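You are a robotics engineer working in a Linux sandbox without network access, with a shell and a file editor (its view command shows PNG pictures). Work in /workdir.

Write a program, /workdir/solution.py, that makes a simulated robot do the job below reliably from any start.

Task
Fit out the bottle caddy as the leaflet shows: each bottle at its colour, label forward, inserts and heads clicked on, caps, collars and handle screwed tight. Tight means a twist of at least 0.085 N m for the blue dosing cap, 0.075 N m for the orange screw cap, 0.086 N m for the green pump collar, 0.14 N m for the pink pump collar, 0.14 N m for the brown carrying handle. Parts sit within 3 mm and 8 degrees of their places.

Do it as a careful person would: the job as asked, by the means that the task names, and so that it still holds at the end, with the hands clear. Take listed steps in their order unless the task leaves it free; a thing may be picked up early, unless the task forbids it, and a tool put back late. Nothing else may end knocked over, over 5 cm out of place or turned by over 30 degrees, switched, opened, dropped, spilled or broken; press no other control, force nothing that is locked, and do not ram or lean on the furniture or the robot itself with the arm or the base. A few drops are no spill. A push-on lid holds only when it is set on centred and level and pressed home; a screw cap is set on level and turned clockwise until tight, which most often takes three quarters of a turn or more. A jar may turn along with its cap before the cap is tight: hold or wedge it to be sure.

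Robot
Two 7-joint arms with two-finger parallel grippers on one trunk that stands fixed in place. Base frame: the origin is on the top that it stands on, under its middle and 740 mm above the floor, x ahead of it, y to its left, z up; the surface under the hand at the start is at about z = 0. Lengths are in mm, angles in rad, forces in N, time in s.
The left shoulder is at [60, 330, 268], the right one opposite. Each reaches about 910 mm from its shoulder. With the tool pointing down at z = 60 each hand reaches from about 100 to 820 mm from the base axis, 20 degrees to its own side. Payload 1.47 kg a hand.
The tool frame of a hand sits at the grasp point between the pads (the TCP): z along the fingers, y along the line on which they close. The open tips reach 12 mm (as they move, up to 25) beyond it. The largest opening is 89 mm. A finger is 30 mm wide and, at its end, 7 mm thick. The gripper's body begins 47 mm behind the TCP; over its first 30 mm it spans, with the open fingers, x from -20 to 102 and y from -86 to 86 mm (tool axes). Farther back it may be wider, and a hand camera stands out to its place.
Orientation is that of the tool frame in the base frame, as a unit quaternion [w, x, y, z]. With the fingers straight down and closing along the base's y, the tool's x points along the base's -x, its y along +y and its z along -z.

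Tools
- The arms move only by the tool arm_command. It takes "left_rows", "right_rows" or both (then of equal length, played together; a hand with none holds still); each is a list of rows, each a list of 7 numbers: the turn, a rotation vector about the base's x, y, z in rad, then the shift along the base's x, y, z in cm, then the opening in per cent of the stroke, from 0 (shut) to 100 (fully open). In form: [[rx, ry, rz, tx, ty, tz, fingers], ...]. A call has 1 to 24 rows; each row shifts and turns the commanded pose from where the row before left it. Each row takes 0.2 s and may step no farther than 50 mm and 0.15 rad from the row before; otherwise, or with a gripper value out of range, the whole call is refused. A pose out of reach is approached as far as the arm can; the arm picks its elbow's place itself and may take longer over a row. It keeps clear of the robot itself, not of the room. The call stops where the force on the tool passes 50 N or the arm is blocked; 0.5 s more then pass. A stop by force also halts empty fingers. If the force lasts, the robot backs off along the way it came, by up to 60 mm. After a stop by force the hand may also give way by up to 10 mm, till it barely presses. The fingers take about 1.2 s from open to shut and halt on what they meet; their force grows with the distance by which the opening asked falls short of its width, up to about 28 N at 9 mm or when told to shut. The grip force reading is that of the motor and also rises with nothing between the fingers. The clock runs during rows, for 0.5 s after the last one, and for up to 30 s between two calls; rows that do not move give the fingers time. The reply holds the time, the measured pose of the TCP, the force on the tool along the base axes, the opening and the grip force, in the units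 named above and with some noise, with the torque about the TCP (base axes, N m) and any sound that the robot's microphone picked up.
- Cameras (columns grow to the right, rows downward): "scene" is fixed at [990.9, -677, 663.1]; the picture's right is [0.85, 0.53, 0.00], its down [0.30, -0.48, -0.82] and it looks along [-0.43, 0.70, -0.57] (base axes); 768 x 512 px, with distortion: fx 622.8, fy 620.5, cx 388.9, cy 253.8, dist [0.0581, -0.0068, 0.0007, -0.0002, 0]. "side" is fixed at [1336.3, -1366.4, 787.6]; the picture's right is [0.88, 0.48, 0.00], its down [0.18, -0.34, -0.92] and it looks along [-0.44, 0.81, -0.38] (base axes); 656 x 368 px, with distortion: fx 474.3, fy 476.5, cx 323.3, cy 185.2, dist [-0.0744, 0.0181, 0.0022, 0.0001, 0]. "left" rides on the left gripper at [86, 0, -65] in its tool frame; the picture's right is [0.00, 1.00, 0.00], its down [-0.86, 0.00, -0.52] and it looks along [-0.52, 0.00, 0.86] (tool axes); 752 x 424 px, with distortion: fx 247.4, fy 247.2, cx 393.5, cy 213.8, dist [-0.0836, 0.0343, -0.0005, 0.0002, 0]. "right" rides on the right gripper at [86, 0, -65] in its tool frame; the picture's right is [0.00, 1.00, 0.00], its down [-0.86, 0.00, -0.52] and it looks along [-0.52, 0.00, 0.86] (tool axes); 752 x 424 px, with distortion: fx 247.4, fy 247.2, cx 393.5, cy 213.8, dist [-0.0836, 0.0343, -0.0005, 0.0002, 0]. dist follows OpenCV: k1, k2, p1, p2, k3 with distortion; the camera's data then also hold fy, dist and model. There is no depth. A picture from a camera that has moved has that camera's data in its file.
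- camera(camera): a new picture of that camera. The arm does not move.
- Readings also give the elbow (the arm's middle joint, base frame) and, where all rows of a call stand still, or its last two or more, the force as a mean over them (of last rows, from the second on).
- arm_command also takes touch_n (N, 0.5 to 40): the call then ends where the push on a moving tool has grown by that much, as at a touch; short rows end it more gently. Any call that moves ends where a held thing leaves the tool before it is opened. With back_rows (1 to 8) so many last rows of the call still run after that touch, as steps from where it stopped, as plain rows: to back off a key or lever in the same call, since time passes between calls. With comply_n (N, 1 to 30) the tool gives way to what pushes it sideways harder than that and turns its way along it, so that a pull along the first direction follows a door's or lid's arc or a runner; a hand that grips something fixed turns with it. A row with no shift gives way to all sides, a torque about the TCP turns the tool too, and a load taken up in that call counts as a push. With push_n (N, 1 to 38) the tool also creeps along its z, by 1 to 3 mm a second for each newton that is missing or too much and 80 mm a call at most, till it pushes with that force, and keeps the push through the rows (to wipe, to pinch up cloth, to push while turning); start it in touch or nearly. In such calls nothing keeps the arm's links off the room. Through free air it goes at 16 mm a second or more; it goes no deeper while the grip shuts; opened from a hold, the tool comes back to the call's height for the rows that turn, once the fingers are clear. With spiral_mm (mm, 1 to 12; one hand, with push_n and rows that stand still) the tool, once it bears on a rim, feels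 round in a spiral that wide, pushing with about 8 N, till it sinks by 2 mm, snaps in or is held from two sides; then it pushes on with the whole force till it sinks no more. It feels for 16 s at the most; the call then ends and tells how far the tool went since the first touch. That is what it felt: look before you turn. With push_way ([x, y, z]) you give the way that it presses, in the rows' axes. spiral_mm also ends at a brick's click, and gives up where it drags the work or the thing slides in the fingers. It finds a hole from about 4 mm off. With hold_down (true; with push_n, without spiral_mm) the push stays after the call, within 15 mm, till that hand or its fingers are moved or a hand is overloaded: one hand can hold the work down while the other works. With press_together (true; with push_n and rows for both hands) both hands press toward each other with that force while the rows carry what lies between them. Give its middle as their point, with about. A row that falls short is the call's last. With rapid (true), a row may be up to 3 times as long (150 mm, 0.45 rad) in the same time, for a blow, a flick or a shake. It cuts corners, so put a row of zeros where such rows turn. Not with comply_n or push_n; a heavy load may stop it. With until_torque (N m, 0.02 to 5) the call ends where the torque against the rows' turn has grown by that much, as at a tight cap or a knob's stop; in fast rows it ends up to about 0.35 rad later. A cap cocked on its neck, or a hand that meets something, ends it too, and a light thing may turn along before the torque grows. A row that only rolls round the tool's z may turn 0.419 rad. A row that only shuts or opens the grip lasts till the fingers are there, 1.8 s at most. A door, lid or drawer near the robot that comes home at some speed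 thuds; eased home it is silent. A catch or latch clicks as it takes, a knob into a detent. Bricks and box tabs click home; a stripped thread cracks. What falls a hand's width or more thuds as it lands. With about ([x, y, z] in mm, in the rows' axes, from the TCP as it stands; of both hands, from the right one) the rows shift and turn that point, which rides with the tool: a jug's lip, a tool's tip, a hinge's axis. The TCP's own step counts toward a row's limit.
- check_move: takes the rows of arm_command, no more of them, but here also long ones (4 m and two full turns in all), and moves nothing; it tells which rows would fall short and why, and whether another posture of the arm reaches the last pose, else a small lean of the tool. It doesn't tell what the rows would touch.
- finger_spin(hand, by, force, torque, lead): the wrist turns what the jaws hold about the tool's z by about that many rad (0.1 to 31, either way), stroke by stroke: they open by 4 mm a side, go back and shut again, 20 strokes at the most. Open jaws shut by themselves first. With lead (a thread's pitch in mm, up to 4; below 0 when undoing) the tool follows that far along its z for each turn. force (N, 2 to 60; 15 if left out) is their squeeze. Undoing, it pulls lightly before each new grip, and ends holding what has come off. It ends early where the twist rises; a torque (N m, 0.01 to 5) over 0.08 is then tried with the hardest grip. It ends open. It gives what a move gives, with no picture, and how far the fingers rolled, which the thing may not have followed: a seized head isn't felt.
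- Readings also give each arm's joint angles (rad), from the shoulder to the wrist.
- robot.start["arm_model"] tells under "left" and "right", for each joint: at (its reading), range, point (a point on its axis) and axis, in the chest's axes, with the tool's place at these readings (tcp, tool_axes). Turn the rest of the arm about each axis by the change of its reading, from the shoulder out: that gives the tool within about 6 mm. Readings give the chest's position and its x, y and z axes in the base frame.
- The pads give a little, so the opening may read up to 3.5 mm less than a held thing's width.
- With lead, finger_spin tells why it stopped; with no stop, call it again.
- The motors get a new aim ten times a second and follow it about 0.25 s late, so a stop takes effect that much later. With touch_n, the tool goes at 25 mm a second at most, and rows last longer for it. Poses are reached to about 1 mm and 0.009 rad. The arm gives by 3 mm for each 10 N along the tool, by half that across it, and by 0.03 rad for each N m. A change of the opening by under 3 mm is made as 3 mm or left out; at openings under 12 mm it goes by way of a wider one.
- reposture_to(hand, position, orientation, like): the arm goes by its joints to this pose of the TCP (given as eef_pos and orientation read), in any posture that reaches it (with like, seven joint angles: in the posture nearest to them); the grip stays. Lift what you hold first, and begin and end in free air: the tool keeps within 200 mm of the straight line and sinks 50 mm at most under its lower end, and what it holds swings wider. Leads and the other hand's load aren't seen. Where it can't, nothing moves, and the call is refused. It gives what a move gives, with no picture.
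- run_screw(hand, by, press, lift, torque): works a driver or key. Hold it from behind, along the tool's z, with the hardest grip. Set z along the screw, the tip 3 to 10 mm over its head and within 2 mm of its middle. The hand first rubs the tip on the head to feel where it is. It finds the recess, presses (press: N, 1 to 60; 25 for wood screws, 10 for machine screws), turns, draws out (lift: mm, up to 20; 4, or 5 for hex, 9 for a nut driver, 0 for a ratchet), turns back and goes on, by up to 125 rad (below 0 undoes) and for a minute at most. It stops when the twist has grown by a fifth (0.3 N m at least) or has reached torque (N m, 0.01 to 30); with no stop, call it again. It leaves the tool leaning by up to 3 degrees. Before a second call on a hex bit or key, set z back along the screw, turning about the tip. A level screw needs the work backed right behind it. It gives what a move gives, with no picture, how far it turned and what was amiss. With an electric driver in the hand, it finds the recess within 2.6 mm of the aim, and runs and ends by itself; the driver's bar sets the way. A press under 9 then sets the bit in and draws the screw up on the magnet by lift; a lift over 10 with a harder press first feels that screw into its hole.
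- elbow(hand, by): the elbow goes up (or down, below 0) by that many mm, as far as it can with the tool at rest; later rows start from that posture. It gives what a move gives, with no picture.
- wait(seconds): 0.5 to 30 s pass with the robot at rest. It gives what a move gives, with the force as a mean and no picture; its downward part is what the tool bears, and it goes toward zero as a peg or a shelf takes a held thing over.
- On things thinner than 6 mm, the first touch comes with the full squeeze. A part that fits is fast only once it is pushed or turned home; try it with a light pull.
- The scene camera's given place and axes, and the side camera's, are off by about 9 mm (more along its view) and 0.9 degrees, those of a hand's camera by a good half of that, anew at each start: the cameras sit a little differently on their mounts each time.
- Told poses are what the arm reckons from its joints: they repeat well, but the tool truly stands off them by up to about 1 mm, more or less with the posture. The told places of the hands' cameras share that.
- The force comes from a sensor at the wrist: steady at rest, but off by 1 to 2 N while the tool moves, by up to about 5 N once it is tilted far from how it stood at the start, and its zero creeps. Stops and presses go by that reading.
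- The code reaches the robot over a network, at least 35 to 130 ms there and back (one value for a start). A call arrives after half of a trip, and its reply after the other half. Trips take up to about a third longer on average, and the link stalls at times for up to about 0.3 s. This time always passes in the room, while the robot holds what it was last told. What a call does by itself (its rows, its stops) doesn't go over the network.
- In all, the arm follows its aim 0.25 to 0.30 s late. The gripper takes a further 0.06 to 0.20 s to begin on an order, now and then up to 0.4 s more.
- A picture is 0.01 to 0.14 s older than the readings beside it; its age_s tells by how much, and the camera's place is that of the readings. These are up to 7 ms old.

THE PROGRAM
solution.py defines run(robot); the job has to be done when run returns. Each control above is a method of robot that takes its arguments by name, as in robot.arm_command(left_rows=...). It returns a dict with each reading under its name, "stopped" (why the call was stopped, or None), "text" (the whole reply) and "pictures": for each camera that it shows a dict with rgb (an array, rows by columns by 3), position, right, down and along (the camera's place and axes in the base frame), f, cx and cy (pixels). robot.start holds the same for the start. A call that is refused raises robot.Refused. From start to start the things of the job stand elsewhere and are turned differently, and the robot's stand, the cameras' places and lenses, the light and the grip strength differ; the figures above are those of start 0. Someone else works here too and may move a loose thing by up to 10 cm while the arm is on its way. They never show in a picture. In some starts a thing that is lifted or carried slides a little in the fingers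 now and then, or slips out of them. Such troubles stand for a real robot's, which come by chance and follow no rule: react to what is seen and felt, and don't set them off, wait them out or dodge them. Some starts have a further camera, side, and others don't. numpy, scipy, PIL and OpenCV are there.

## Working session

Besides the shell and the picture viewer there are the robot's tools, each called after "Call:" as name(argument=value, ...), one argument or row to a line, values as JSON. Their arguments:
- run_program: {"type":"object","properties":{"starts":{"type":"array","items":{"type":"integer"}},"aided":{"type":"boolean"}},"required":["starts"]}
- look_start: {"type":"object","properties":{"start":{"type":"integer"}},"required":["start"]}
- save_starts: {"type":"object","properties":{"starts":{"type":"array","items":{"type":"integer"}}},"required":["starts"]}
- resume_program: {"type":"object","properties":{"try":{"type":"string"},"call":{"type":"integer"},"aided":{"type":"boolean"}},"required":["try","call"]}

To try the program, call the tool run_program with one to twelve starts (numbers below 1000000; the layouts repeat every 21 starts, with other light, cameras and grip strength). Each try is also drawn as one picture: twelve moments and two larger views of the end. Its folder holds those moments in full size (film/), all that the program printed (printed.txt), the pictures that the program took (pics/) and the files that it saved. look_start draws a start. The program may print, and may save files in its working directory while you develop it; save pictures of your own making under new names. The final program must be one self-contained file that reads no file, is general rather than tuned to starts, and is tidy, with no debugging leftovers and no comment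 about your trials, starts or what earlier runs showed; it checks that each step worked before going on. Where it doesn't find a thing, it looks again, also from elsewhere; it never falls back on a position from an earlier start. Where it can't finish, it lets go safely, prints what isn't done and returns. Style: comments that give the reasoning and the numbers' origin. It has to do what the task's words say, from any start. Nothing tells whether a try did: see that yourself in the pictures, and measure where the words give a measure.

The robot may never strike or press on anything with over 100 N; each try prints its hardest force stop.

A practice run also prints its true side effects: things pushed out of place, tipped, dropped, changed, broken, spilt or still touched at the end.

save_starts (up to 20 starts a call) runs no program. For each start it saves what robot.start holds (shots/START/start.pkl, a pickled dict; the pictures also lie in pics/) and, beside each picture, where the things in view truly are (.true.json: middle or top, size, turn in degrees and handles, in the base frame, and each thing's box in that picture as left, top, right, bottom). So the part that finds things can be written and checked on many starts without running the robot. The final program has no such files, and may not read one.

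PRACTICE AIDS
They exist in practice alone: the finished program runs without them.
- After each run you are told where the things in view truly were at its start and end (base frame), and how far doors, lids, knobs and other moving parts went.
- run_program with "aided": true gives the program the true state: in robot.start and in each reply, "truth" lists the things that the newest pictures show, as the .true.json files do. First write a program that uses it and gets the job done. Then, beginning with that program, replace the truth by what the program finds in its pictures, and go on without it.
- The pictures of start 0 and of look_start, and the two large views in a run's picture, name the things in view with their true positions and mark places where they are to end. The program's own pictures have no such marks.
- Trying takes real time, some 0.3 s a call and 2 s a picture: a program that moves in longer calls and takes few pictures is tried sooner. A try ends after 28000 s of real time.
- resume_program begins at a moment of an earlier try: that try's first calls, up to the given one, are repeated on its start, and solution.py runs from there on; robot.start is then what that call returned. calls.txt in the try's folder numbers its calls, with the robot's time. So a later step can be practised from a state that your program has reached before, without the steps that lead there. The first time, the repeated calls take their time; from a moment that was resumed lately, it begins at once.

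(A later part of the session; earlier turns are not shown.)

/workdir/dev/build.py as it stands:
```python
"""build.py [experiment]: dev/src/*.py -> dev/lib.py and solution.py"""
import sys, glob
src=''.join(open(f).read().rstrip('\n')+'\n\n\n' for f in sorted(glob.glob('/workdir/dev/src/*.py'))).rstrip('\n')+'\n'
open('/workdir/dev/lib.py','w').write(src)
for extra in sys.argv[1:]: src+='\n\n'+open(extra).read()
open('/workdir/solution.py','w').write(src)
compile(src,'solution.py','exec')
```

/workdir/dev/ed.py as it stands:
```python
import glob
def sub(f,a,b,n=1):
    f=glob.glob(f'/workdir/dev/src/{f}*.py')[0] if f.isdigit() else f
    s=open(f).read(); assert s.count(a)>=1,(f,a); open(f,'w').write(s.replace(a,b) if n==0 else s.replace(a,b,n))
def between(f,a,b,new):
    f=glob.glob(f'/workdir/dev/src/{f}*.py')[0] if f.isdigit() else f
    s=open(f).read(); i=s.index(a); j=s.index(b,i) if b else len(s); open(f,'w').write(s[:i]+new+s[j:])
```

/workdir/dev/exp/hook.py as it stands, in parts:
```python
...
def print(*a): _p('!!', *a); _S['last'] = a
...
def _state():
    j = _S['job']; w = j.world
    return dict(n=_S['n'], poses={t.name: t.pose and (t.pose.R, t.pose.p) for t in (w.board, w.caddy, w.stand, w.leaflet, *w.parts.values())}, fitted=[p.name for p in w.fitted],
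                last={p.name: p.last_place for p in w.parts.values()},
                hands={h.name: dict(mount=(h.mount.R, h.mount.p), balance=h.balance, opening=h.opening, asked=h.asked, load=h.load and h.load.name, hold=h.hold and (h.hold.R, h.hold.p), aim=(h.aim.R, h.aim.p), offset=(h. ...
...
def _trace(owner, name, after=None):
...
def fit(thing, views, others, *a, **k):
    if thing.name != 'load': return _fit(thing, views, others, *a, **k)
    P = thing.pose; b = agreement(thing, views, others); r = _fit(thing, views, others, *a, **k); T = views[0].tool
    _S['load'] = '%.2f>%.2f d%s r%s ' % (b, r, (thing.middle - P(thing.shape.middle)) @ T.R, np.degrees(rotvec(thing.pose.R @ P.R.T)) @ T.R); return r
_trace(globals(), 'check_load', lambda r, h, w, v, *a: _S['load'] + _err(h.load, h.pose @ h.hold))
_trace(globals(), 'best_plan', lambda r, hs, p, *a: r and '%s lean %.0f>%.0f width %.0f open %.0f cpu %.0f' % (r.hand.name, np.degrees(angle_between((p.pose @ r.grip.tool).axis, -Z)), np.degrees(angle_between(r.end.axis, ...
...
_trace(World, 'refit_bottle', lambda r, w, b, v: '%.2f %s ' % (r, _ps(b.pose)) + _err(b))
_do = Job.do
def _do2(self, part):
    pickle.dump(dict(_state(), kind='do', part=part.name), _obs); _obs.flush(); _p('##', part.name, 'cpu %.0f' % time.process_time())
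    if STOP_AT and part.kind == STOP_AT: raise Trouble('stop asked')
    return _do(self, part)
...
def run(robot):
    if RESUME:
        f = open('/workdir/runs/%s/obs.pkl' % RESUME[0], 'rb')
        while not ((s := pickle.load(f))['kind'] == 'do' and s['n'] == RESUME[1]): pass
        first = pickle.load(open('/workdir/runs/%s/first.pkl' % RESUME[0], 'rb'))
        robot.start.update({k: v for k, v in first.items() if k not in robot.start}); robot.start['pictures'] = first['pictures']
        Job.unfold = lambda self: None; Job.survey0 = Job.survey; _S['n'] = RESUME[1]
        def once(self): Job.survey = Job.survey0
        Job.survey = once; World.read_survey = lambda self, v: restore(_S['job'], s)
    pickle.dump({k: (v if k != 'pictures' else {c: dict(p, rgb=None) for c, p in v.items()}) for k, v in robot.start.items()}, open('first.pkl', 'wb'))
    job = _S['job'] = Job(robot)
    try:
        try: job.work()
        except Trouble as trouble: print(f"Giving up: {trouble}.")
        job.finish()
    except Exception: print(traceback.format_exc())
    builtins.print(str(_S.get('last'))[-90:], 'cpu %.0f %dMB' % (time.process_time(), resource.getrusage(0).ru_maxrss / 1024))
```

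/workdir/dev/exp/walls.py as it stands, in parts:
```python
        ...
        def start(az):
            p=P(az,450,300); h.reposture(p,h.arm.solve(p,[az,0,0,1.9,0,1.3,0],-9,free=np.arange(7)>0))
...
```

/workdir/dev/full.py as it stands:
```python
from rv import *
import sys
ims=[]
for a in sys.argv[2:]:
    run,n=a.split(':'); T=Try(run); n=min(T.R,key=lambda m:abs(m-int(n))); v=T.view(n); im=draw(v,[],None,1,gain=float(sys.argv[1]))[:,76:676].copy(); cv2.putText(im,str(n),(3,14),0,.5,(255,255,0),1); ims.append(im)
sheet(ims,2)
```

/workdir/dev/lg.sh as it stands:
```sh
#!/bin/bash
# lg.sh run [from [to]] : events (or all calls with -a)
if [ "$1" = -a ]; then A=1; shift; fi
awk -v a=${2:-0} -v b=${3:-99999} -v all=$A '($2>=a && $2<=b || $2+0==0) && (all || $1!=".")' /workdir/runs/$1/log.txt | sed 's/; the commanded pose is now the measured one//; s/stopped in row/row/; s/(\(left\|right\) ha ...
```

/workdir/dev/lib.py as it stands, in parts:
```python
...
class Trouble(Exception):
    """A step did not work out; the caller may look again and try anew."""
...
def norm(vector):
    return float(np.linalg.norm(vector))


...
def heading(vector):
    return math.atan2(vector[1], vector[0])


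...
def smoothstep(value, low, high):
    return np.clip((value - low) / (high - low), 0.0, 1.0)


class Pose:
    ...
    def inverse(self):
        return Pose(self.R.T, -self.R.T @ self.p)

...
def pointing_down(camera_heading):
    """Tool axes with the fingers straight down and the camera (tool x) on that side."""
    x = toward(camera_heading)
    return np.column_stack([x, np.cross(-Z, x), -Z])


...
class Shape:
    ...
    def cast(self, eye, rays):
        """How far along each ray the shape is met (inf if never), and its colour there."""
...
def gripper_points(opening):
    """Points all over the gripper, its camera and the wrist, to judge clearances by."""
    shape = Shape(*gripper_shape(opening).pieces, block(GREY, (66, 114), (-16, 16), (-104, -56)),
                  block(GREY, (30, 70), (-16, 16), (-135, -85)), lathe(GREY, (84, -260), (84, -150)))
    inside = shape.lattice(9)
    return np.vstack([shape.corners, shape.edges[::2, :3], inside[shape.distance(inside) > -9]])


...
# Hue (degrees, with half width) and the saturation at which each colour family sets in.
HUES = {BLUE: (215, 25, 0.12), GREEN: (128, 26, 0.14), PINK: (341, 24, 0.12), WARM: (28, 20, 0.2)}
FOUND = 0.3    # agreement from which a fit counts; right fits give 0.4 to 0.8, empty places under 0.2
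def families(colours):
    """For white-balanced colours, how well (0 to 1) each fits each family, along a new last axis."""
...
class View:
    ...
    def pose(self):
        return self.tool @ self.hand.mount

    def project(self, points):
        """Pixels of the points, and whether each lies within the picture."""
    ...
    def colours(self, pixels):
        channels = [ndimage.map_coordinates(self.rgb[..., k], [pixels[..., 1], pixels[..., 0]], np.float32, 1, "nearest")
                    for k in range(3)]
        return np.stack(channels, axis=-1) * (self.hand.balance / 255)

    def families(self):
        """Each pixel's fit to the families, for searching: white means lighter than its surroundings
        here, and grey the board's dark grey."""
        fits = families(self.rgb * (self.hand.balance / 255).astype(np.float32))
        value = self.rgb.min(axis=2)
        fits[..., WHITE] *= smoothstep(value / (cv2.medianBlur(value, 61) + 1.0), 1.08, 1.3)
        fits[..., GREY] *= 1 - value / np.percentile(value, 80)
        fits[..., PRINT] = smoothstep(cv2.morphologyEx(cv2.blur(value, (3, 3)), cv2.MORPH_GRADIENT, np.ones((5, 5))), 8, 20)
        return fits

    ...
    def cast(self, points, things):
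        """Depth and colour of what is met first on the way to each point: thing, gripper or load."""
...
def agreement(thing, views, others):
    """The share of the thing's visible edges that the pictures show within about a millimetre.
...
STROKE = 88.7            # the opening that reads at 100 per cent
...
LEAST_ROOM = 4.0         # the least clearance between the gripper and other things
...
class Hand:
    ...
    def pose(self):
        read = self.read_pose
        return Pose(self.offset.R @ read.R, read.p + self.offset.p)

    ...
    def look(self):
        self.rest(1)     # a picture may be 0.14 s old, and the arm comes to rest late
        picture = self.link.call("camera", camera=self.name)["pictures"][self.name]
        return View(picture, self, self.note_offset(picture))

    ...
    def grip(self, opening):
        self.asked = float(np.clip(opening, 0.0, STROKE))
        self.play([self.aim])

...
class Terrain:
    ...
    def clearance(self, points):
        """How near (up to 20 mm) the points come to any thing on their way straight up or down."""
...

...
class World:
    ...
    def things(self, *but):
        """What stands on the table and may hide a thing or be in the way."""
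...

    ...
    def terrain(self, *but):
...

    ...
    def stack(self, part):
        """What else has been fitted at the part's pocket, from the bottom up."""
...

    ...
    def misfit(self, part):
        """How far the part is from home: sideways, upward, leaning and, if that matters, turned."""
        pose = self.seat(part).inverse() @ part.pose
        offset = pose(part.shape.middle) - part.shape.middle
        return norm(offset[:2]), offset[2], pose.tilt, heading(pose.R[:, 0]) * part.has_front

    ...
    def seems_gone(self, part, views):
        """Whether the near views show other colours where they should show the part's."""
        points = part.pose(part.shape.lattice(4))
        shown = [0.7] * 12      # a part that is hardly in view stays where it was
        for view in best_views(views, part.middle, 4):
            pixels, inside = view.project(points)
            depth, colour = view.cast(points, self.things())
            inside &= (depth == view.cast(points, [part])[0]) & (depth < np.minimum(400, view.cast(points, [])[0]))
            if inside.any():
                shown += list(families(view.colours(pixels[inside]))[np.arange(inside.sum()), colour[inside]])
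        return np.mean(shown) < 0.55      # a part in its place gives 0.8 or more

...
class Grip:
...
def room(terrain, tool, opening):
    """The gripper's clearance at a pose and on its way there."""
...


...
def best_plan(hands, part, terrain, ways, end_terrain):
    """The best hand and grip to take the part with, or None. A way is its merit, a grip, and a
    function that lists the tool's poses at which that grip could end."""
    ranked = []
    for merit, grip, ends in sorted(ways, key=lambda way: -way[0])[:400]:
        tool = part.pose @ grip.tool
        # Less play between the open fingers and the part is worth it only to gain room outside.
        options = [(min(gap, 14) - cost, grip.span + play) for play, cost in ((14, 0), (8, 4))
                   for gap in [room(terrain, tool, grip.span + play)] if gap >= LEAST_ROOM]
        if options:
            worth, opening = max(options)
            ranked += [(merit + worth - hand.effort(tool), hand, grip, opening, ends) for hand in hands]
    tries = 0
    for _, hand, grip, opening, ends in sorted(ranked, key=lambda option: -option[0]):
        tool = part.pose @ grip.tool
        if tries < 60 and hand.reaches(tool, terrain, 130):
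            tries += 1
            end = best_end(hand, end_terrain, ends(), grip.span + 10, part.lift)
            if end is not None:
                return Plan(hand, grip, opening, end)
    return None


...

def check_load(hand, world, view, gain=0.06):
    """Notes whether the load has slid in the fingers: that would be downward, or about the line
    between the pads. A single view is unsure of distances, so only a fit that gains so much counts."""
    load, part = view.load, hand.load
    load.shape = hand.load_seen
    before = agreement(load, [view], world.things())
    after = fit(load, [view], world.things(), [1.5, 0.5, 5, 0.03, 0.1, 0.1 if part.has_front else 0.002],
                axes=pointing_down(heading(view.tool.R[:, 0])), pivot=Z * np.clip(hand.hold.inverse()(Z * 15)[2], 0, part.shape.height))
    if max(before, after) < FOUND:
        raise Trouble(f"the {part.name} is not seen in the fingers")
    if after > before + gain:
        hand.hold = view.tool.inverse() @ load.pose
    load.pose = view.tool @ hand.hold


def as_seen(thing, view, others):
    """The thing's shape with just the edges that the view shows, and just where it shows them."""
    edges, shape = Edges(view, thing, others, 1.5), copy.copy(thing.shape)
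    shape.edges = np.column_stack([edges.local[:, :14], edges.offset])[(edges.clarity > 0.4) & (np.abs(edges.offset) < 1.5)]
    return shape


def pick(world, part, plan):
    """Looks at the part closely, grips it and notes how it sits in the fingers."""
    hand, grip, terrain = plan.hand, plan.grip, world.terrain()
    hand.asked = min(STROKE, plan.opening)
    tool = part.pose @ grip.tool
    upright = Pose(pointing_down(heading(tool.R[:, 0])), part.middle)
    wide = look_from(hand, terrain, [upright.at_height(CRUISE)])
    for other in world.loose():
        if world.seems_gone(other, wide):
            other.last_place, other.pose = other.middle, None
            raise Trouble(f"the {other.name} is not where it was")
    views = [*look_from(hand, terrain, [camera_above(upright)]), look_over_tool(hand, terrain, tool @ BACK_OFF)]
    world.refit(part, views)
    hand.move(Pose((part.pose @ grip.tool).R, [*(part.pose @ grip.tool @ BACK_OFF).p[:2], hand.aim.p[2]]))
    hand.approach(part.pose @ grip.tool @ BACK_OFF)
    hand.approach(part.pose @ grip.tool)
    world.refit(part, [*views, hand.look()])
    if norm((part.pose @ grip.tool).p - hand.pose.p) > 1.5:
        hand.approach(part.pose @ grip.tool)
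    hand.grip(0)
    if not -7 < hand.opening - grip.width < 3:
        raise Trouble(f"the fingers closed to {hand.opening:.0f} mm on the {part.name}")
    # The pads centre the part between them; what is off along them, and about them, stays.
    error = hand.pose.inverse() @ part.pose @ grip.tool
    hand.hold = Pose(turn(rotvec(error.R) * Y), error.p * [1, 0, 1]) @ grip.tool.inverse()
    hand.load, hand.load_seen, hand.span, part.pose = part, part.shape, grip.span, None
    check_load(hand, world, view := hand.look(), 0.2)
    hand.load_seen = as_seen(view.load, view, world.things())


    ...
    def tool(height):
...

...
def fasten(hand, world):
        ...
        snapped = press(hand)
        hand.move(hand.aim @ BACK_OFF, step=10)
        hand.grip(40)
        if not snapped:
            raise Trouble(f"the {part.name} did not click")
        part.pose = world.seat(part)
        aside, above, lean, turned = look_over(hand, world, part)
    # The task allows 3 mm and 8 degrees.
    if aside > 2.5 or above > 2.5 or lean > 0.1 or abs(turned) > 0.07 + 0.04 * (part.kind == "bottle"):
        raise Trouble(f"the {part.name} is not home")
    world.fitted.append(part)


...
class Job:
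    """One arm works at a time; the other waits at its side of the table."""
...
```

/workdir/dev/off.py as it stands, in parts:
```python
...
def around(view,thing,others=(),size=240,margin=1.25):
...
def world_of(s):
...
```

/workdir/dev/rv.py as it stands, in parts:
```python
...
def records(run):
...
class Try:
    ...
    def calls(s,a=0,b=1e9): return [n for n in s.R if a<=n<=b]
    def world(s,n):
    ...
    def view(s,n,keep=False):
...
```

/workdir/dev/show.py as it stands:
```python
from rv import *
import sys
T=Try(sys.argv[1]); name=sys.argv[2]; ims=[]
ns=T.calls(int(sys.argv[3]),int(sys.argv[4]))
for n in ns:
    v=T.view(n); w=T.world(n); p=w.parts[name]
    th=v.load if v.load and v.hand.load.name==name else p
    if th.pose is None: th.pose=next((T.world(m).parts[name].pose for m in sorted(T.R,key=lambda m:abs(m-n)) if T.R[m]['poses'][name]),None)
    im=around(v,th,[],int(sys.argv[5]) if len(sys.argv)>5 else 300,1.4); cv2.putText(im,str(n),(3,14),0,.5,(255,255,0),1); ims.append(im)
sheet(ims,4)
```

View /tmp/a.png

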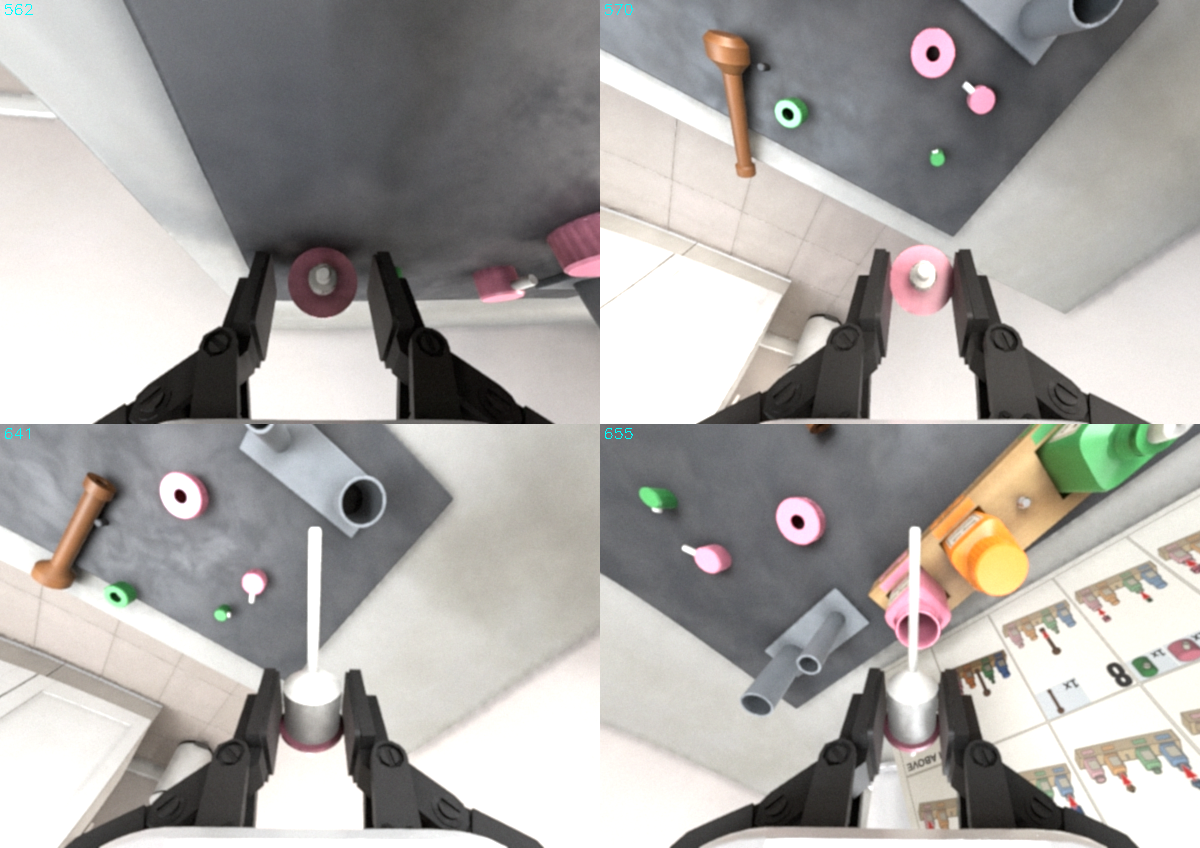

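```bash
cd /workdir/dev; ./lg.sh 027_start2 576 716 | grep -v "refit_" | cut -c1-140; python show.py 027_start2 "pink pump" 630 643 200; cp /tmp/a.png /tmp/b.png; python - <<'E'
from rv import *
T=Try('027_start2'); ims=[]
for n in (309,670):
    v=T.view(n); w=T.world(n); ims.append(around(v,w.parts['pink collar'],[],200,2))
a=cv2.imread('/tmp/b.png'); b=np.hstack(ims+[ims[0]*0]*2); cv2.imwrite('/tmp/a.png',np.vstack([a,b]))
E
```

```text
< 576 855s refit green pump 0.71 nv3 [415.6 -35.3 29.2] t2.5 y169.7 err[1.5 -0.1 0.2] t2/2 y-100/82
< 576 855s look_over left green pump 1.1 0.7 lean 2.5 turn -0.0 err[1.5 -0.1 0.2] t2/2 y-100/82
## 576 855s pink pump cpu 78
> 576 855s examine pink pump
< 588 872s search pink pump board 0.80 [484.1 137.5 14.2] t83.2 y35.8 err[-0.1 0.0 0.7] t83/83 y-179/-11
< 588 872s best_plan pink pump None
> 588 872s free_up pink pump
> 588 872s shift pink pump
< 588 872s best_plan pink pump None
> 588 872s shift pink head
< 588 872s best_plan pink head right lean 3>0 width 26 open 40 cpu 85
> 591 884s pick pink head
< 600 896s refit pink head 0.40 nv2 [511.5 217.1 7.0] t0.0 y-0.7 err[0.5 0.1 -1.3] t0/0 y89/90
< 605 902s refit pink head 0.42 nv3 [511.5 217.1 7.0] t0.0 y-0.6 err[0.5 0.0 -1.3] t0/0 y89/90
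< 608 905s check_load right 0.30>0.32 d[-0.2 0.0 -0.8] r[0.1 -0.8 0.1] err[0.6 1.0 -1.4] t0/0 y89/90
> 608 905s set_down right
< 612 912s check_load right 0.80>0.81 d[0.2 0.0 0.1] r[-0.0 0.6 -0.3] err[0.9 1.4 -1.3] t0/0 y65/65
> 618 921s examine pink head
< 631 939s search pink head board 0.57 [493.8 -397.3 6.5] t3.5 y-25.4 err[0.9 0.5 -1.5] t3/0 y65/65
< 631 939s best_plan pink pump left lean 55>28 width 34 open 48 cpu 88
> 634 947s pick pink pump
< 643 956s refit pink pump 0.28 nv2 [481.5 135.2 15.2] t83.3 y100.9 err[3.5 -0.2 1.6] t83/83 y-179/-22
!! 643 956s pink pump: the pink pump is not where it was
> 643 956s recover pink pump
> 643 956s review
< 655 973s search pink pump board 0.73 [470.1 136.8 14.5] t83.8 y85.3 err[0.5 0.9 0.4] t84/83 y172/-22
> 655 973s examine pink pump
< 667 992s search pink pump board 0.83 [469.9 136.3 13.9] t83.0 y118.4 err[0.3 0.4 0.7] t83/83 y173/-22
< 667 992s best_plan pink pump left lean 49>34 width 34 open 48 cpu 94
> 667 992s pick pink pump
!! 670 997s pink pump: the pink collar is not where it was
> 670 997s recover pink pump
> 670 997s review
< 682 1012s search pink collar board 0.53 [513.9 79.2 8.0] t0.2 y-0.8 err[0.9 0.2 -0.2] t0/0 y89/160
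> 682 1012s examine pink pump
< 694 1030s search pink pump board 0.82 [469.8 136.3 13.9] t83.1 y132.6 err[0.2 0.4 0.5] t83/83 y173/-22
< 694 1030s best_plan pink pump left lean 49>34 width 34 open 48 cpu 99
> 694 1030s pick pink pump
< 705 1044s refit pink pump 0.84 nv2 [469.6 136.0 13.3] t82.0 y130.6 err[0.1 -0.0 0.9] t82/83 y173/-22
< 710 1049s refit pink pump 0.81 nv3 [469.5 135.8 13.2] t82.3 y131.1 err[-0.0 -0.2 0.6] t82/83 y173/-22
!! 711 1050s pink pump: the fingers closed to 21 mm on the pink pump
!! 711 1050s Giving up: the pink pump could not be fitted.
!! 716 1059s Not done: brown handle, pink collar, green collar, pink pump, pink head, green head.
```

View /tmp/a.png

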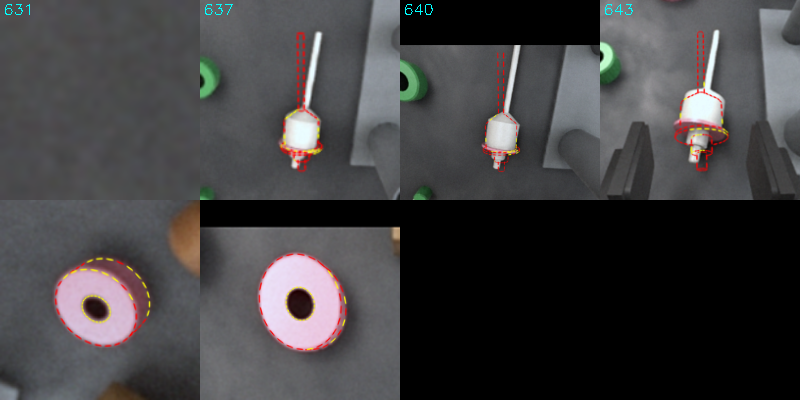

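```bash
cd /workdir/dev; ./lg.sh -a 027_start2 600 612 | grep "^\." | cut -c1-120; python - <<'E'
from rv import *
T=Try('027_start2')
print([(n,T.R[n]['truth'].get('thick foam pump',{}).get('centre'),T.R[n]['truth'].get('thick foam pump',{}).get('yaw')) for n in T.calls(586,643)][:9])
E
```

```text
. 600 896s camera right
. 601 898s r arm 1 [511.1 216.5 86.0] F [0.6 0.6 0.3] Tz-0.010 o38.7 j1 0.99 j7 0.54 
. 602 900s r arm 2 {'touch_n': 6} [510.9 216.8 62.1] F [0.6 0.0 0.6] Tz0.000 o38.7 j1 1.00 j7 0.54 
. 603 901s r arm 2 {'touch_n': 6} [510.6 216.4 37.2] F [-0.4 0.2 0.2] Tz0.000 o38.7 j1 0.99 j7 0.54 
. 604 902s r arm 1 [510.6 216.5 37.2] F [0.2 0.3 0.4] Tz0.000 o38.7 j1 1.00 j7 0.54 
. 605 902s camera right
. 606 904s r arm 1 [510.6 216.5 37.3] F [0.3 0.3 0.6] Tz0.000 o26.0 j1 1.00 j7 0.54 
. 607 905s r arm 1 [510.6 216.5 37.3] F [0.2 0.5 0.5] Tz0.000 o26.0 j1 1.00 j7 0.54 
. 608 905s camera right
. 609 906s r arm 3 [510.6 216.2 91.3] F [0.6 0.0 0.1] Tz0.010 o26.0 j1 0.99 j7 0.55 
. 610 911s r arm 21 [491.6 -396.6 58.5] F [0.5 0.6 0.0] Tz0.010 o26.0 j1 0.49 j7 -0.15 
. 611 912s r arm 1 [491.9 -396.7 58.4] F [0.2 0.4 0.4] Tz0.000 o26.0 j1 0.50 j7 -0.15 
. 612 912s camera right
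[(588, [482.0, 192.0, 20.0], -11.0), (594, [482.0, 192.0, 20.0], -11.0), (597, [482.0, 192.0, 20.0], -11.0), (600, [482.0, 192.0, 20.0], -11.0), (605, [482.0, 192.0, 20.0], -11.0), (608, [477.0, 190.0, 20.0], -21.0), (612, [477.0, 190.0, 20.0], -22.0), (622, [477.0, 190.0, 20.0], -22.0), (625, [477.0, 190.0, 20.0], -22.0)]
```

```bash
cd /workdir/dev; python - <<'E'
from rv import *
# hue / saturation of the tops of coloured parts over many views
from collections import defaultdict
H=defaultdict(list)
for s in (0,1,2,3,5,7,8,9,10,12,13,14,16,19,20):
    w,hands,views=world_of(s)
    for p in w.parts.values():
        if p.pose is None or p.kind not in('collar','head','cap','insert') or p.pose.tilt>.1: continue
        r=p.shape.high[1]*.75; pts=p.pose(np.array([[r*np.cos(a),r*np.sin(a),10 if p.kind=='insert' else p.shape.height] for a in range(6)]))
        for v in views:
            px,ok=v.project(pts); d,c=v.cast(pts,w.things()); ok&=np.abs(d-np.linalg.norm(pts-v.pose.p,axis=1))<2
            if ok.sum()>3 and d.min()<400: H[p.name].append(np.median(cv2.cvtColor(v.colours(px[ok]).astype(np.float32).reshape(-1,1,3),cv2.COLOR_RGB2HSV)[:,0],axis=0))
for k,a in H.items():
    a=np.array(a); a[:,0]=np.where(a[:,0]<10,a[:,0]+360*('pink' in k),a[:,0]); print(k,len(a),'hue',np.percentile(a[:,0],[1,5,50,95,99]).round(),'sat',np.percentile(a[:,1],[1,5,50]))
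T=Try('027_start2')
for n in (309,670):
    v=T.view(n); p=T.world(n).parts['pink collar']; px,ok=v.project(p.pose([[14,0,18]])); print(cv2.cvtColor(v.colours(px).astype(np.float32).reshape(-1,1,3),cv2.COLOR_RGB2HSV))
E
```

```text
blue cap 93 hue [212. 213. 216. 218. 218.] sat [0.31 0.35 0.56]
orange cap 104 hue [26. 27. 32. 36. 45.] sat [0.23 0.35 0.6 ]
pink collar 114 hue [244. 303. 340. 345. 345.] sat [0.08 0.1  0.29]
green collar 86 hue [129. 129. 131. 136. 142.] sat [0.19 0.22 0.43]
pink head 93 hue [271. 315. 340. 345. 345.] sat [0.09 0.12 0.31]
green head 87 hue [128. 128. 130. 136. 141.] sat [0.21 0.23 0.4 ]
orange insert 105 hue [27. 29. 31. 36. 43.] sat [0.19 0.21 0.36]
blue insert 34 hue [200. 206. 214. 215. 216.] sat [0.17 0.2  0.28]
[[[313.03   0.16   0.84]]]
[[[277.11   0.1    0.96]]]
```

```bash
cd /workdir/dev; python - <<'E'
from ed import *
sub('20','PINK: (341, 24, 0.12)','PINK: (333, 32, 0.08)')
sub('20','''        return np.stack(channels, axis=-1) * (self.hand.balance / 255)
''','''        return self.balanced(np.stack(channels, axis=-1))

    def balanced(self, rgb):
        """White-balanced colours; all channels end at one ceiling, so that glare stays white."""
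        return np.minimum(rgb * (self.hand.balance / 255).astype(np.float32), np.float32(self.hand.balance.min()))
''')
sub('20','families(self.rgb * (self.hand.balance / 255).astype(np.float32))','families(self.balanced(self.rgb))')
sub('40','''                shown += list(families(view.colours(pixels[inside]))[np.arange(inside.sum()), colour[inside]])
''','''                colours = view.colours(pixels[inside])
                glare = smoothstep(colours.max(axis=1), 0.7, 0.85)
                shown += list(np.maximum(glare, families(colours)[np.arange(len(colours)), colour[inside]]))
''')
sub('45','''                   for gap in [room(terrain, tool, grip.span + play)] if gap >= LEAST_ROOM]
        if options:''','''                   for gap in [room(terrain, tool, grip.span + play)] if gap >= LEAST_ROOM]
        if options and terrain.clearance(tool(gripper_points(round(grip.width)))) >= LEAST_ROOM / 2:''')
sub('50','''    hand.asked = min(STROKE, plan.opening)
''','''    hand.asked, hand.span = min(STROKE, plan.opening), grip.span
''')
sub('50','''    if not -7 < hand.opening - grip.width < 3:''','''    if not -7 - 9 * (part.kind == "pump") < hand.opening - grip.width < 3:      # a pump's flange gives by 13 mm''')
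sub('50','''    hand.load, hand.load_seen, hand.span, part.pose = part, part.shape, grip.span, None
    check_load(hand, world, view := hand.look(), 0.2)''','''    hand.load, hand.load_seen, part.pose = part, part.shape, None
    follow_load(hand, world, view := hand.look(), 0.2)''')
between('50','def check_load(','def as_seen','''def follow_load(hand, world, view, gain):
    """Notes whether the load has slid in the fingers: that would be downward, or about the line
    between the pads. A single view is unsure of distances, so only a fit that gains so much counts.
    Returns the load's agreement with the view."""
    load, part = view.load, hand.load
    load.shape = hand.load_seen
    before = agreement(load, [view], world.things())
    after = fit(load, [view], world.things(), [1.5, 0.5, 5, 0.03, 0.1, 0.1 if part.has_front else 0.002],
                axes=pointing_down(heading(view.tool.R[:, 0])), pivot=Z * np.clip(hand.hold.inverse()(Z * 15)[2], 0, part.shape.height))
    if after > before + gain:
        hand.hold = view.tool.inverse() @ load.pose
    load.pose = view.tool @ hand.hold
    return max(before, after)


def check_load(hand, world, view):
    if follow_load(hand, world, view, 0.06) < FOUND:
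        raise Trouble(f"the {hand.load.name} is not seen in the fingers")


''')
sub('40','''        offset = pose(part.shape.middle) - part.shape.middle
''','''        datum = Z * part.sizes.tips if part.kind == "pump" else part.shape.middle     # where it shows
        offset = pose(datum) - datum
''')
sub('50','if aside > 2.5 or above > 2.5 or lean > 0.1 or','if aside > 3 or above > 2.5 or lean > 0.12 or')
sub('exp/hook.py',"_trace(globals(), 'check_load',","_trace(globals(), 'follow_load',")
E
python build.py exp/hook.py; grep -n "balance" src/24*; grep -n "^## .*pink pump" ../runs/027_start*/log.txt; cat ../runs/027_start6/calls.txt | sed -n '533,536p'
```

```text
42:def balance_white(hand, views):
45:    hand.balance = np.ones(3)
47:    hand.balance = np.median(colours.mean(axis=1, keepdims=True) / (colours + 1e-3), axis=0)
../runs/027_start1/log.txt:789:## 607 853s pink pump cpu 80
../runs/027_start2/log.txt:752:## 576 855s pink pump cpu 78
../runs/027_start6/log.txt:700:## 534 715s pink pump cpu 76
533 714.9 s arm_command
534 715.0 s camera
535 720.2 s arm_command
536 721.0 s arm_command
```

```bash
cd /workdir/dev; python - <<'E'
from ed import *
between('exp/hook.py',"    if RESUME:","        first = pickle.load","""    global RESUME
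    RESUME = None
    if 'scene' not in robot.start.get('pictures', {}):
        import glob
        for f in sorted(glob.glob('/workdir/runs/*/states.pkl'))[::-1]:
            for s in pickle.load(open(f, 'rb')):
                if RESUME is None and all(norm(np.array(robot.start[h + '_joint angles']) - s['hands'][h]['joints']) < 0.004 for h in ('left', 'right')): RESUME = f.split('/')[-2], s['n'], s
    if RESUME:
        s = RESUME[2]; builtins.print(RESUME[:2])
""")
sub('exp/hook.py',"pickle.dump(dict(_state(), kind='do', part=part.name), _obs); _obs.flush();","_states.append(_state()); pickle.dump(_states, open('states.pkl', 'wb'));")
sub('exp/hook.py',"_do = Job.do","_do = Job.do; _states = []")
from rv import *
for r in ('027_start1','027_start2','027_start6'): pickle.dump([s for s in records(r) if s['kind']=='do'],open(f'/workdir/runs/{r}/states.pkl','wb'))
E
python build.py exp/hook.py
```

```text
(no output)
```

Call:
resume_program(
  try="027_start6",
  call=534,
  aided=true,
)

```text
start 6: the program ran to its end; ended at 1718 s after 669 calls; force stops 0; side effects: caddy foam head is still touched; picture: runs/028_start6/film.png
truly, at the start (base frame, mm): wooden bottle caddy middle [425.0, -70.0, 33.0], turned 90.0 degrees; blue bottle middle [385.0, -314.0, 58.0], turned -47.0 degrees; green bottle middle [500.0, -285.0, 58.0], turned 90.0 degrees; orange bottle middle [472.0, -416.0, 58.0], turned -111.0 degrees; pink bottle middle [342.0, -233.0, 58.0], turned 175.0 degrees; thin spray pump middle [400.0, 145.0, 71.0], turned 90.0 degrees; thick foam pump middle [604.0, 230.0, 20.0], turned 3.0 degrees; pale blue pour spout middle [507.0, -232.0, 19.0], turned 91.0 degrees; blue dosing cap middle [567.0, -457.0, 24.0], turned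 -69.0 degrees; pale orange dropper plug middle [524.0, -62.0, 17.0], turned 51.0 degrees; orange screw cap middle [590.0, -212.0, 22.0], turned 90.0 degrees; green pump collar middle [602.0, 65.0, 17.0], turned -14.0 degrees; green spray head middle [559.0, 227.0, 17.0], turned -40.0 degrees; pink pump collar middle [476.0, 165.0, 17.0], turned 118.0 degrees; pink foam head middle [483.0, 225.0, 17.0], turned -5.0 degrees; brown carrying handle middle [636.0, 14.0, 18.0], turned 67.0 degrees
truly, at the end (base frame, mm): wooden bottle caddy middle [426.0, -70.0, 33.0], turned 90.0 degrees; blue bottle middle [426.0, -190.0, 66.0], turned 91.0 degrees; green bottle middle [426.0, -120.0, 66.0], turned 91.0 degrees; orange bottle middle [426.0, -20.0, 66.0], turned 92.0 degrees; pink bottle middle [426.0, 49.0, 66.0], turned 90.0 degrees; thin spray pump middle [425.0, -120.0, 84.0], turned 47.0 degrees; thick foam pump middle [426.0, 49.0, 83.0], turned -9.0 degrees; pale blue pour spout middle [426.0, -190.0, 119.0], turned 98.0 degrees; blue dosing cap middle [426.0, -190.0, 119.0], turned -31.0 degrees; pale orange dropper plug middle [426.0, -20.0, 117.0], turned 68.0 degrees; orange screw cap middle [426.0, -20.0, 117.0], turned 127.0 degrees; green pump collar middle [426.0, -120.0, 112.0], turned 14.0 degrees; green spray head middle [559.0, 227.0, 17.0], turned -40.0 degrees; pink pump collar middle [426.0, 49.0, 112.0], turned 41.0 degrees; pink foam head middle [404.0, 448.0, 260.0], turned -75.0 degrees; brown carrying handle middle [638.0, 14.0, 18.0], turned 67.0 degrees
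('027_start6', 534)
('Not done: brown handle, pink head, green head.',) cpu 25 155MB
```

```bash
cd /workdir/dev; ./lg.sh 028_start6 | grep -v "refit_caddy True\|refit_bottle" | cut -c1-150
```

```text
## 534 0s pink pump cpu 1
> 534 0s examine pink pump
< 548 734s search pink pump board 0.80 [599.9 285.1 13.3] t83.1 y-141.5 err[0.3 0.7 -0.1] t83/83 y3/3
< 548 734s best_plan pink pump left lean 27>56 width 34 open 48 cpu 3
> 548 734s pick pink pump
< 557 744s refit pink pump 0.84 nv2 [599.9 284.8 11.8] t81.9 y-136.6 err[0.1 0.5 -0.5] t82/83 y3/3
< 562 749s refit pink pump 0.74 nv3 [599.9 284.9 11.9] t82.2 y-138.0 err[0.2 0.6 -0.6] t82/83 y3/3
< 565 751s follow_load left 0.13>0.12 d[0.8 0.0 1.4] r[0.0 2.1 -0.0] err[1.1 -0.4 -0.6] t82/83 y3/4
> 565 751s place left
< 569 756s follow_load left 0.56>0.74 d[0.2 -0.0 -2.5] r[-0.0 -3.1 0.0] err[1.2 0.5 3.7] t3/1 y-15/-15
< 574 762s follow_load left 0.75>0.68 d[-0.6 -0.0 -3.2] r[-0.0 -2.9 -0.0] err[1.7 1.1 3.2] t0/2 y-15/-15
< 593 787s refit pink pump 0.56 nv3 [425.2 50.5 27.0] t0.8 y0.2 err[0.8 -0.2 -1.0] t1/0 y90/-9
< 593 787s look_over left pink pump 0.6 -1.5 lean 0.8 turn 0.0 err[0.8 -0.2 -1.0] t1/0 y90/-9
## 593 787s pink collar cpu 5
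< 593 787s best_plan pink collar left lean 0>0 width 40 open 54 cpu 5
> 593 787s pick pink collar
< 602 796s refit pink collar 0.51 nv2 [476.9 165.2 7.0] t0.0 y-3.9 err[0.9 0.2 -1.2] t0/0 y86/118
< 607 800s refit pink collar 0.50 nv3 [476.9 165.4 7.5] t0.0 y-3.9 err[0.9 0.4 -0.7] t0/0 y86/118
< 610 803s follow_load left 0.44>0.45 d[0.3 -0.1 -0.4] r[0.2 1.2 -0.0] err[0.9 0.4 -0.7] t0/0 y86/118
> 610 803s place left
< 617 810s follow_load left 0.61>0.62 d[0.2 0.0 -0.1] r[-0.0 0.2 0.0] err[0.2 0.9 -1.3] t0/0 y15/47
< 622 815s follow_load left 0.62>0.60 d[0.1 -0.0 -0.1] r[0.0 0.1 -0.0] err[0.8 0.6 -1.0] t0/0 y15/47
> 627 826s screw left pink collar
> 647 885s square_bottle left pink collar
< 663 900s refit pink collar 0.48 nv3 [427.1 50.8 102.9] t1.3 y-0.1 err[1.9 0.7 -0.3] t1/0 y90/41
< 663 900s look_over left pink collar 0.5 -0.1 lean 1.3 turn -0.0 err[1.9 0.7 -0.3] t1/0 y90/41
## 663 900s green collar cpu 8
< 663 900s best_plan green collar left lean 1>0 width 28 open 42 cpu 8
> 663 900s pick green collar
< 672 910s refit green collar 0.63 nv2 [602.8 65.6 7.4] t0.0 y-1.8 err[0.8 0.6 -0.8] t0/0 y88/-14
< 677 914s refit green collar 0.66 nv3 [602.9 65.6 7.9] t0.0 y-1.8 err[0.9 0.6 -0.3] t0/0 y88/-14
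< 680 916s follow_load left 0.54>0.56 d[0.3 0.0 -0.4] r[-0.2 2.1 0.0] err[0.9 0.5 -0.3] t0/0 y88/-14
> 680 916s place left
< 687 924s follow_load left 0.82>0.83 d[0.3 0.0 -0.3] r[-0.0 0.5 0.0] err[1.7 0.4 -1.1] t0/0 y75/-28
< 692 928s follow_load left 0.73>0.73 d[0.1 0.0 -0.1] r[-0.1 0.0 0.0] err[1.2 0.8 -0.4] t0/0 y75/-28
> 695 937s screw left green collar
> 714 993s square_bottle left green collar
< 730 1006s refit green collar 0.61 nv3 [427.0 -119.6 103.0] t1.2 y-0.1 err[0.8 0.3 -0.2] t1/0 y90/14
< 730 1006s look_over left green collar 0.4 0.0 lean 1.2 turn -0.0 err[0.8 0.3 -0.2] t1/0 y90/14
## 730 1006s pink head cpu 11
> 730 1006s examine pink head
< 744 1025s search pink head board 0.56 [483.5 231.1 7.0] t4.2 y-96.3 err[0.3 0.5 -1.0] t4/0 y-6/-5
< 744 1025s best_plan pink head left lean 4>0 width 26 open 40 cpu 13
> 744 1025s pick pink head
< 754 1040s refit pink head 0.47 nv2 [484.1 231.4 7.2] t0.0 y-95.5 err[0.5 0.4 -1.1] t0/0 y-6/-5
< 759 1044s refit pink head 0.48 nv3 [484.0 231.5 7.2] t0.0 y-95.9 err[0.3 0.5 -1.1] t0/0 y-6/-5
< 762 1047s follow_load left 0.41>0.44 d[-0.4 0.1 0.5] r[-0.2 -2.3 0.4] err[0.2 0.5 -1.1] t0/0 y-6/-5
> 762 1047s place left
< 770 1059s follow_load left 0.71>0.72 d[-0.0 0.0 0.1] r[-0.0 0.1 -0.2] err[0.5 -0.1 -1.0] t0/0 y90/91
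< 775 1062s follow_load left 0.76>0.76 d[0.0 -0.0 -0.1] r[0.1 0.4 -0.4] err[1.2 0.4 -0.7] t0/0 y90/91
< 815 1125s follow_load left 0.74>0.74 d[-0.0 0.0 -0.0] r[0.0 0.3 -0.3] err[0.5 0.7 -1.1] t0/0 y90/90
< 853 1184s follow_load left 0.76>0.77 d[0.0 -0.0 -0.1] r[0.2 0.5 -0.4] err[1.2 0.8 -0.5] t1/1 y90/91
< 898 1253s follow_load left 0.75>0.76 d[0.0 -0.0 -0.0] r[0.0 0.6 -0.3] err[1.2 0.7 -0.8] t0/0 y90/90
< 937 1312s follow_load left 0.74>0.76 d[0.0 -0.0 -0.0] r[-0.0 0.8 -0.3] err[0.7 0.4 -0.7] t0/0 y90/90
!! 970 1364s pink head: the pink head does not enter its seat
> 970 1364s recover pink head
> 970 1364s review
> 983 1379s place left
< 990 1391s follow_load left 0.65>0.66 d[0.0 -0.0 -0.0] r[0.0 0.7 -0.4] err[1.2 0.2 -0.3] t0/0 y90/90
< 995 1395s follow_load left 0.70>0.69 d[0.0 -0.0 -0.1] r[0.1 0.7 -0.3] err[0.3 0.3 -1.1] t0/0 y90/91
< 1031 1451s follow_load left 0.74>0.75 d[0.0 -0.0 -0.1] r[0.0 0.9 -0.2] err[0.9 0.3 -1.3] t0/1 y90/90
< 1076 1521s follow_load left 0.69>0.72 d[0.0 -0.0 -0.1] r[0.0 0.9 -0.3] err[0.9 0.9 -0.8] t0/1 y90/90
< 1117 1583s follow_load left 0.73>0.75 d[0.0 -0.0 -0.1] r[0.1 1.0 -0.2] err[0.8 0.4 -1.1] t0/1 y90/90
< 1157 1644s follow_load left 0.71>0.74 d[0.0 -0.0 -0.1] r[0.1 1.1 -0.3] err[0.6 0.4 -1.0] t0/1 y90/90
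!! 1199 1710s pink head: the pink head does not enter its seat
> 1199 1710s recover pink head
> 1199 1710s put_aside left
!! 1199 1710s pink head: there is no room to set the pink head down
!! 1199 1710s Giving up: the pink head could not be fitted.
> 1199 1710s put_aside left
!! 1199 1710s there is no room to set the pink head down
!! 1203 1718s Not done: brown handle, pink head, green head.
```

```bash
cd /workdir/dev; ./lg.sh -a 028_start6 762 900 | grep "refit_\|touch_n': 2" | cut -c1-110 | head -34; ./lg.sh -a 028_start6 574 593 | grep "^\." | cut -c1-110 | head -9; python show.py 028_start6 "pink head" 764 816 300; python full.py 1.2 028_start6:767 028_start6:775; cp /tmp/a.png /tmp/b.png; python show.py 028_start6 "pink head" 764 816 300; python -c "
import cv2,numpy as np; cv2.imwrite('/tmp/a.png',np.vstack([cv2.imread('/tmp/a.png'),cv2.imread('/tmp/b.png')]))"
```

```text
< 770 1059s refit_caddy True [426.0 -70.2 8.0] t0.0 y0.0 err[1.1 -0.2 0.0] t0/0 y90/90
< 770 1059s refit_bottle pink bottle 0.67 [426.4 50.1 14.7] t0.0 y-0.2 err[0.6 0.1 -1.2] t0/0 y90/91
< 775 1062s refit_caddy True [426.1 -70.0 8.0] t0.0 y0.0 err[1.2 -0.0 0.0] t0/0 y90/90
< 775 1062s refit_bottle pink bottle 0.63 [426.8 50.1 14.7] t0.0 y0.2 err[1.0 0.1 -1.2] t0/0 y90/91
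. 780 1072s l arm 20 {'touch_n': 2} [426.9 49.9 166.2] F [0.3 -0.1 0.3] Tz0.020 o26.0 j1 0.52 j7 -2.74 row 11 
. 786 1082s l arm 21 {'touch_n': 2} [428.1 49.9 167.0] F [0.2 0.0 0.7] Tz0.010 o26.0 j1 0.52 j7 -2.75 row 10 :
. 789 1087s l arm 20 {'touch_n': 2} [426.5 50.4 165.8] F [0.3 -0.3 0.9] Tz0.010 o26.0 j1 0.52 j7 -2.75 row 10 
. 794 1095s l arm 21 {'touch_n': 2} [427.9 50.7 166.6] F [0.1 -0.3 1.2] Tz0.010 o26.0 j1 0.51 j7 -2.75 row 10 
. 797 1100s l arm 21 {'touch_n': 2} [427.5 49.4 167.3] F [0.2 -0.2 0.7] Tz0.020 o26.0 j1 0.51 j7 -2.75 row 9 :
. 803 1110s l arm 20 {'touch_n': 2} [427.4 51.2 166.2] F [0.3 -0.3 0.9] Tz0.020 o26.0 j1 0.51 j7 -2.75 row 10 
. 808 1118s l arm 21 {'touch_n': 2} [426.3 49.8 166.2] F [0.8 0.0 0.8] Tz0.010 o26.0 j1 0.51 j7 -2.75 row 11 :
. 811 1123s l arm 21 {'touch_n': 2} [428.8 50.3 167.6] F [0.2 -0.2 1.0] Tz0.020 o26.0 j1 0.50 j7 -2.75 row 9 :
< 815 1125s refit_caddy True [426.1 -70.0 8.0] t0.0 y0.0 err[0.2 0.0 0.0] t0/0 y90/90
< 815 1125s refit_bottle pink bottle 0.60 [426.5 50.4 14.7] t0.0 y-0.1 err[0.7 0.3 -1.2] t0/0 y90/90
. 817 1129s l arm 20 {'touch_n': 2} [427.7 48.9 167.7] F [0.1 0.0 0.8] Tz0.010 o26.0 j1 0.51 j7 -2.75 row 8 : 
. 822 1138s l arm 20 {'touch_n': 2} [426.3 51.2 166.0] F [0.7 -0.4 1.0] Tz0.020 o26.0 j1 0.50 j7 -2.75 row 11 
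. 828 1148s l arm 21 {'touch_n': 2} [425.4 50.3 166.1] F [0.7 -0.2 0.6] Tz0.010 o26.0 j1 0.50 j7 -2.74 row 12 
. 831 1152s l arm 21 {'touch_n': 2} [428.4 49.5 167.6] F [0.4 -0.1 0.9] Tz0.020 o26.0 j1 0.50 j7 -2.75 row 8 :
. 836 1161s l arm 20 {'touch_n': 2} [425.3 50.2 166.0] F [0.5 -0.4 0.9] Tz0.020 o26.0 j1 0.50 j7 -2.74 row 11 
. 840 1167s l arm 20 {'touch_n': 2} [427.4 51.4 167.4] F [0.3 -0.2 1.0] Tz0.010 o26.0 j1 0.50 j7 -2.74 row 9 :
. 843 1172s l arm 20 {'touch_n': 2} [426.4 48.5 167.4] F [0.4 -0.4 0.9] Tz0.000 o26.0 j1 0.50 j7 -2.75 row 9 :
. 849 1181s l arm 20 {'touch_n': 2} [428.8 51.6 167.8] F [0.5 0.1 1.1] Tz0.010 o26.0 j1 0.49 j7 -2.75 row 9 : 
< 853 1184s refit_caddy True [426.1 -70.0 8.0] t0.0 y0.0 err[0.2 0.0 0.0] t0/0 y90/90
< 853 1184s refit_bottle pink bottle 0.67 [426.6 50.2 14.7] t0.0 y-0.0 err[1.8 0.2 -1.2] t0/0 y90/90
. 858 1193s l arm 21 {'touch_n': 2} [427.5 48.9 167.7] F [0.4 -0.1 1.3] Tz0.020 o26.0 j1 0.49 j7 -2.74 row 9 :
. 864 1202s l arm 21 {'touch_n': 2} [426.4 51.8 166.4] F [0.6 -0.5 1.0] Tz0.010 o26.0 j1 0.49 j7 -2.75 row 10 
. 868 1209s l arm 21 {'touch_n': 2} [425.8 48.9 167.3] F [1.0 -0.3 1.0] Tz0.020 o26.0 j1 0.49 j7 -2.74 row 9 :
. 874 1218s l arm 21 {'touch_n': 2} [429.1 49.8 167.6] F [0.7 -0.3 1.3] Tz0.010 o26.0 j1 0.48 j7 -2.75 row 7 :
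. 878 1224s l arm 21 {'touch_n': 2} [428.9 48.8 167.7] F [0.5 0.0 1.1] Tz0.020 o26.0 j1 0.48 j7 -2.75 row 9 : 
. 884 1234s l arm 21 {'touch_n': 2} [425.2 51.3 166.0] F [0.8 -0.3 0.6] Tz0.010 o26.0 j1 0.48 j7 -2.75 row 11 
. 890 1244s l arm 20 {'touch_n': 2} [425.0 49.9 165.9] F [1.0 -0.3 0.9] Tz0.020 o26.0 j1 0.48 j7 -2.74 row 11 
. 894 1250s l arm 20 {'touch_n': 2} [429.6 49.1 167.8] F [0.6 -0.2 0.8] Tz0.010 o26.0 j1 0.48 j7 -2.75 row 8 :
< 898 1253s refit_caddy True [426.1 -70.1 8.0] t0.0 y0.0 err[0.2 -0.1 0.0] t0/0 y90/90
< 898 1253s refit_bottle pink bottle 0.66 [426.6 49.9 14.7] t0.0 y-0.1 err[1.8 -0.1 -1.2] t0/0 y90/90
. 574 762s camera left
. 575 764s l arm 5 [426.5 63.4 150.8] F [-0.2 -0.3 0.6] Tz0.040 o20.4 j1 0.71 j7 -2.42 
. 576 766s l arm 5 [427.3 64.1 150.5] F [-0.1 -0.4 0.6] Tz0.030 o20.4 j1 0.70 j7 -2.42 
. 577 768s l arm 5 [426.6 63.3 150.9] F [-0.3 -0.5 0.5] Tz0.040 o20.4 j1 0.71 j7 -2.42 
. 578 769s l arm 5 [426.6 64.3 151.1] F [0.0 -0.4 0.6] Tz0.020 o20.4 j1 0.70 j7 -2.42 
. 579 773s l arm 24 {'touch_n': 2} [426.3 64.2 142.1] F [0.0 -0.1 1.4] Tz0.010 o20.4 j1 0.70 j7 -2.44 row 15 :
. 580 774s l arm 24 {'touch_n': 3} [426.4 64.4 141.9] F [-0.4 0.2 2.0] Tz0.030 o20.4 j1 0.70 j7 -2.44 row 4 : 
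. 581 775s l arm 1 [426.4 64.4 142.0] F [-0.3 0.1 1.8] Tz0.010 o20.4 j1 0.70 j7 -2.44 
. 582 776s l arm 1 [426.4 64.4 141.8] F [-0.2 -0.4 0.6] Tz0.050 o44.4 j1 0.70 j7 -2.45 
```

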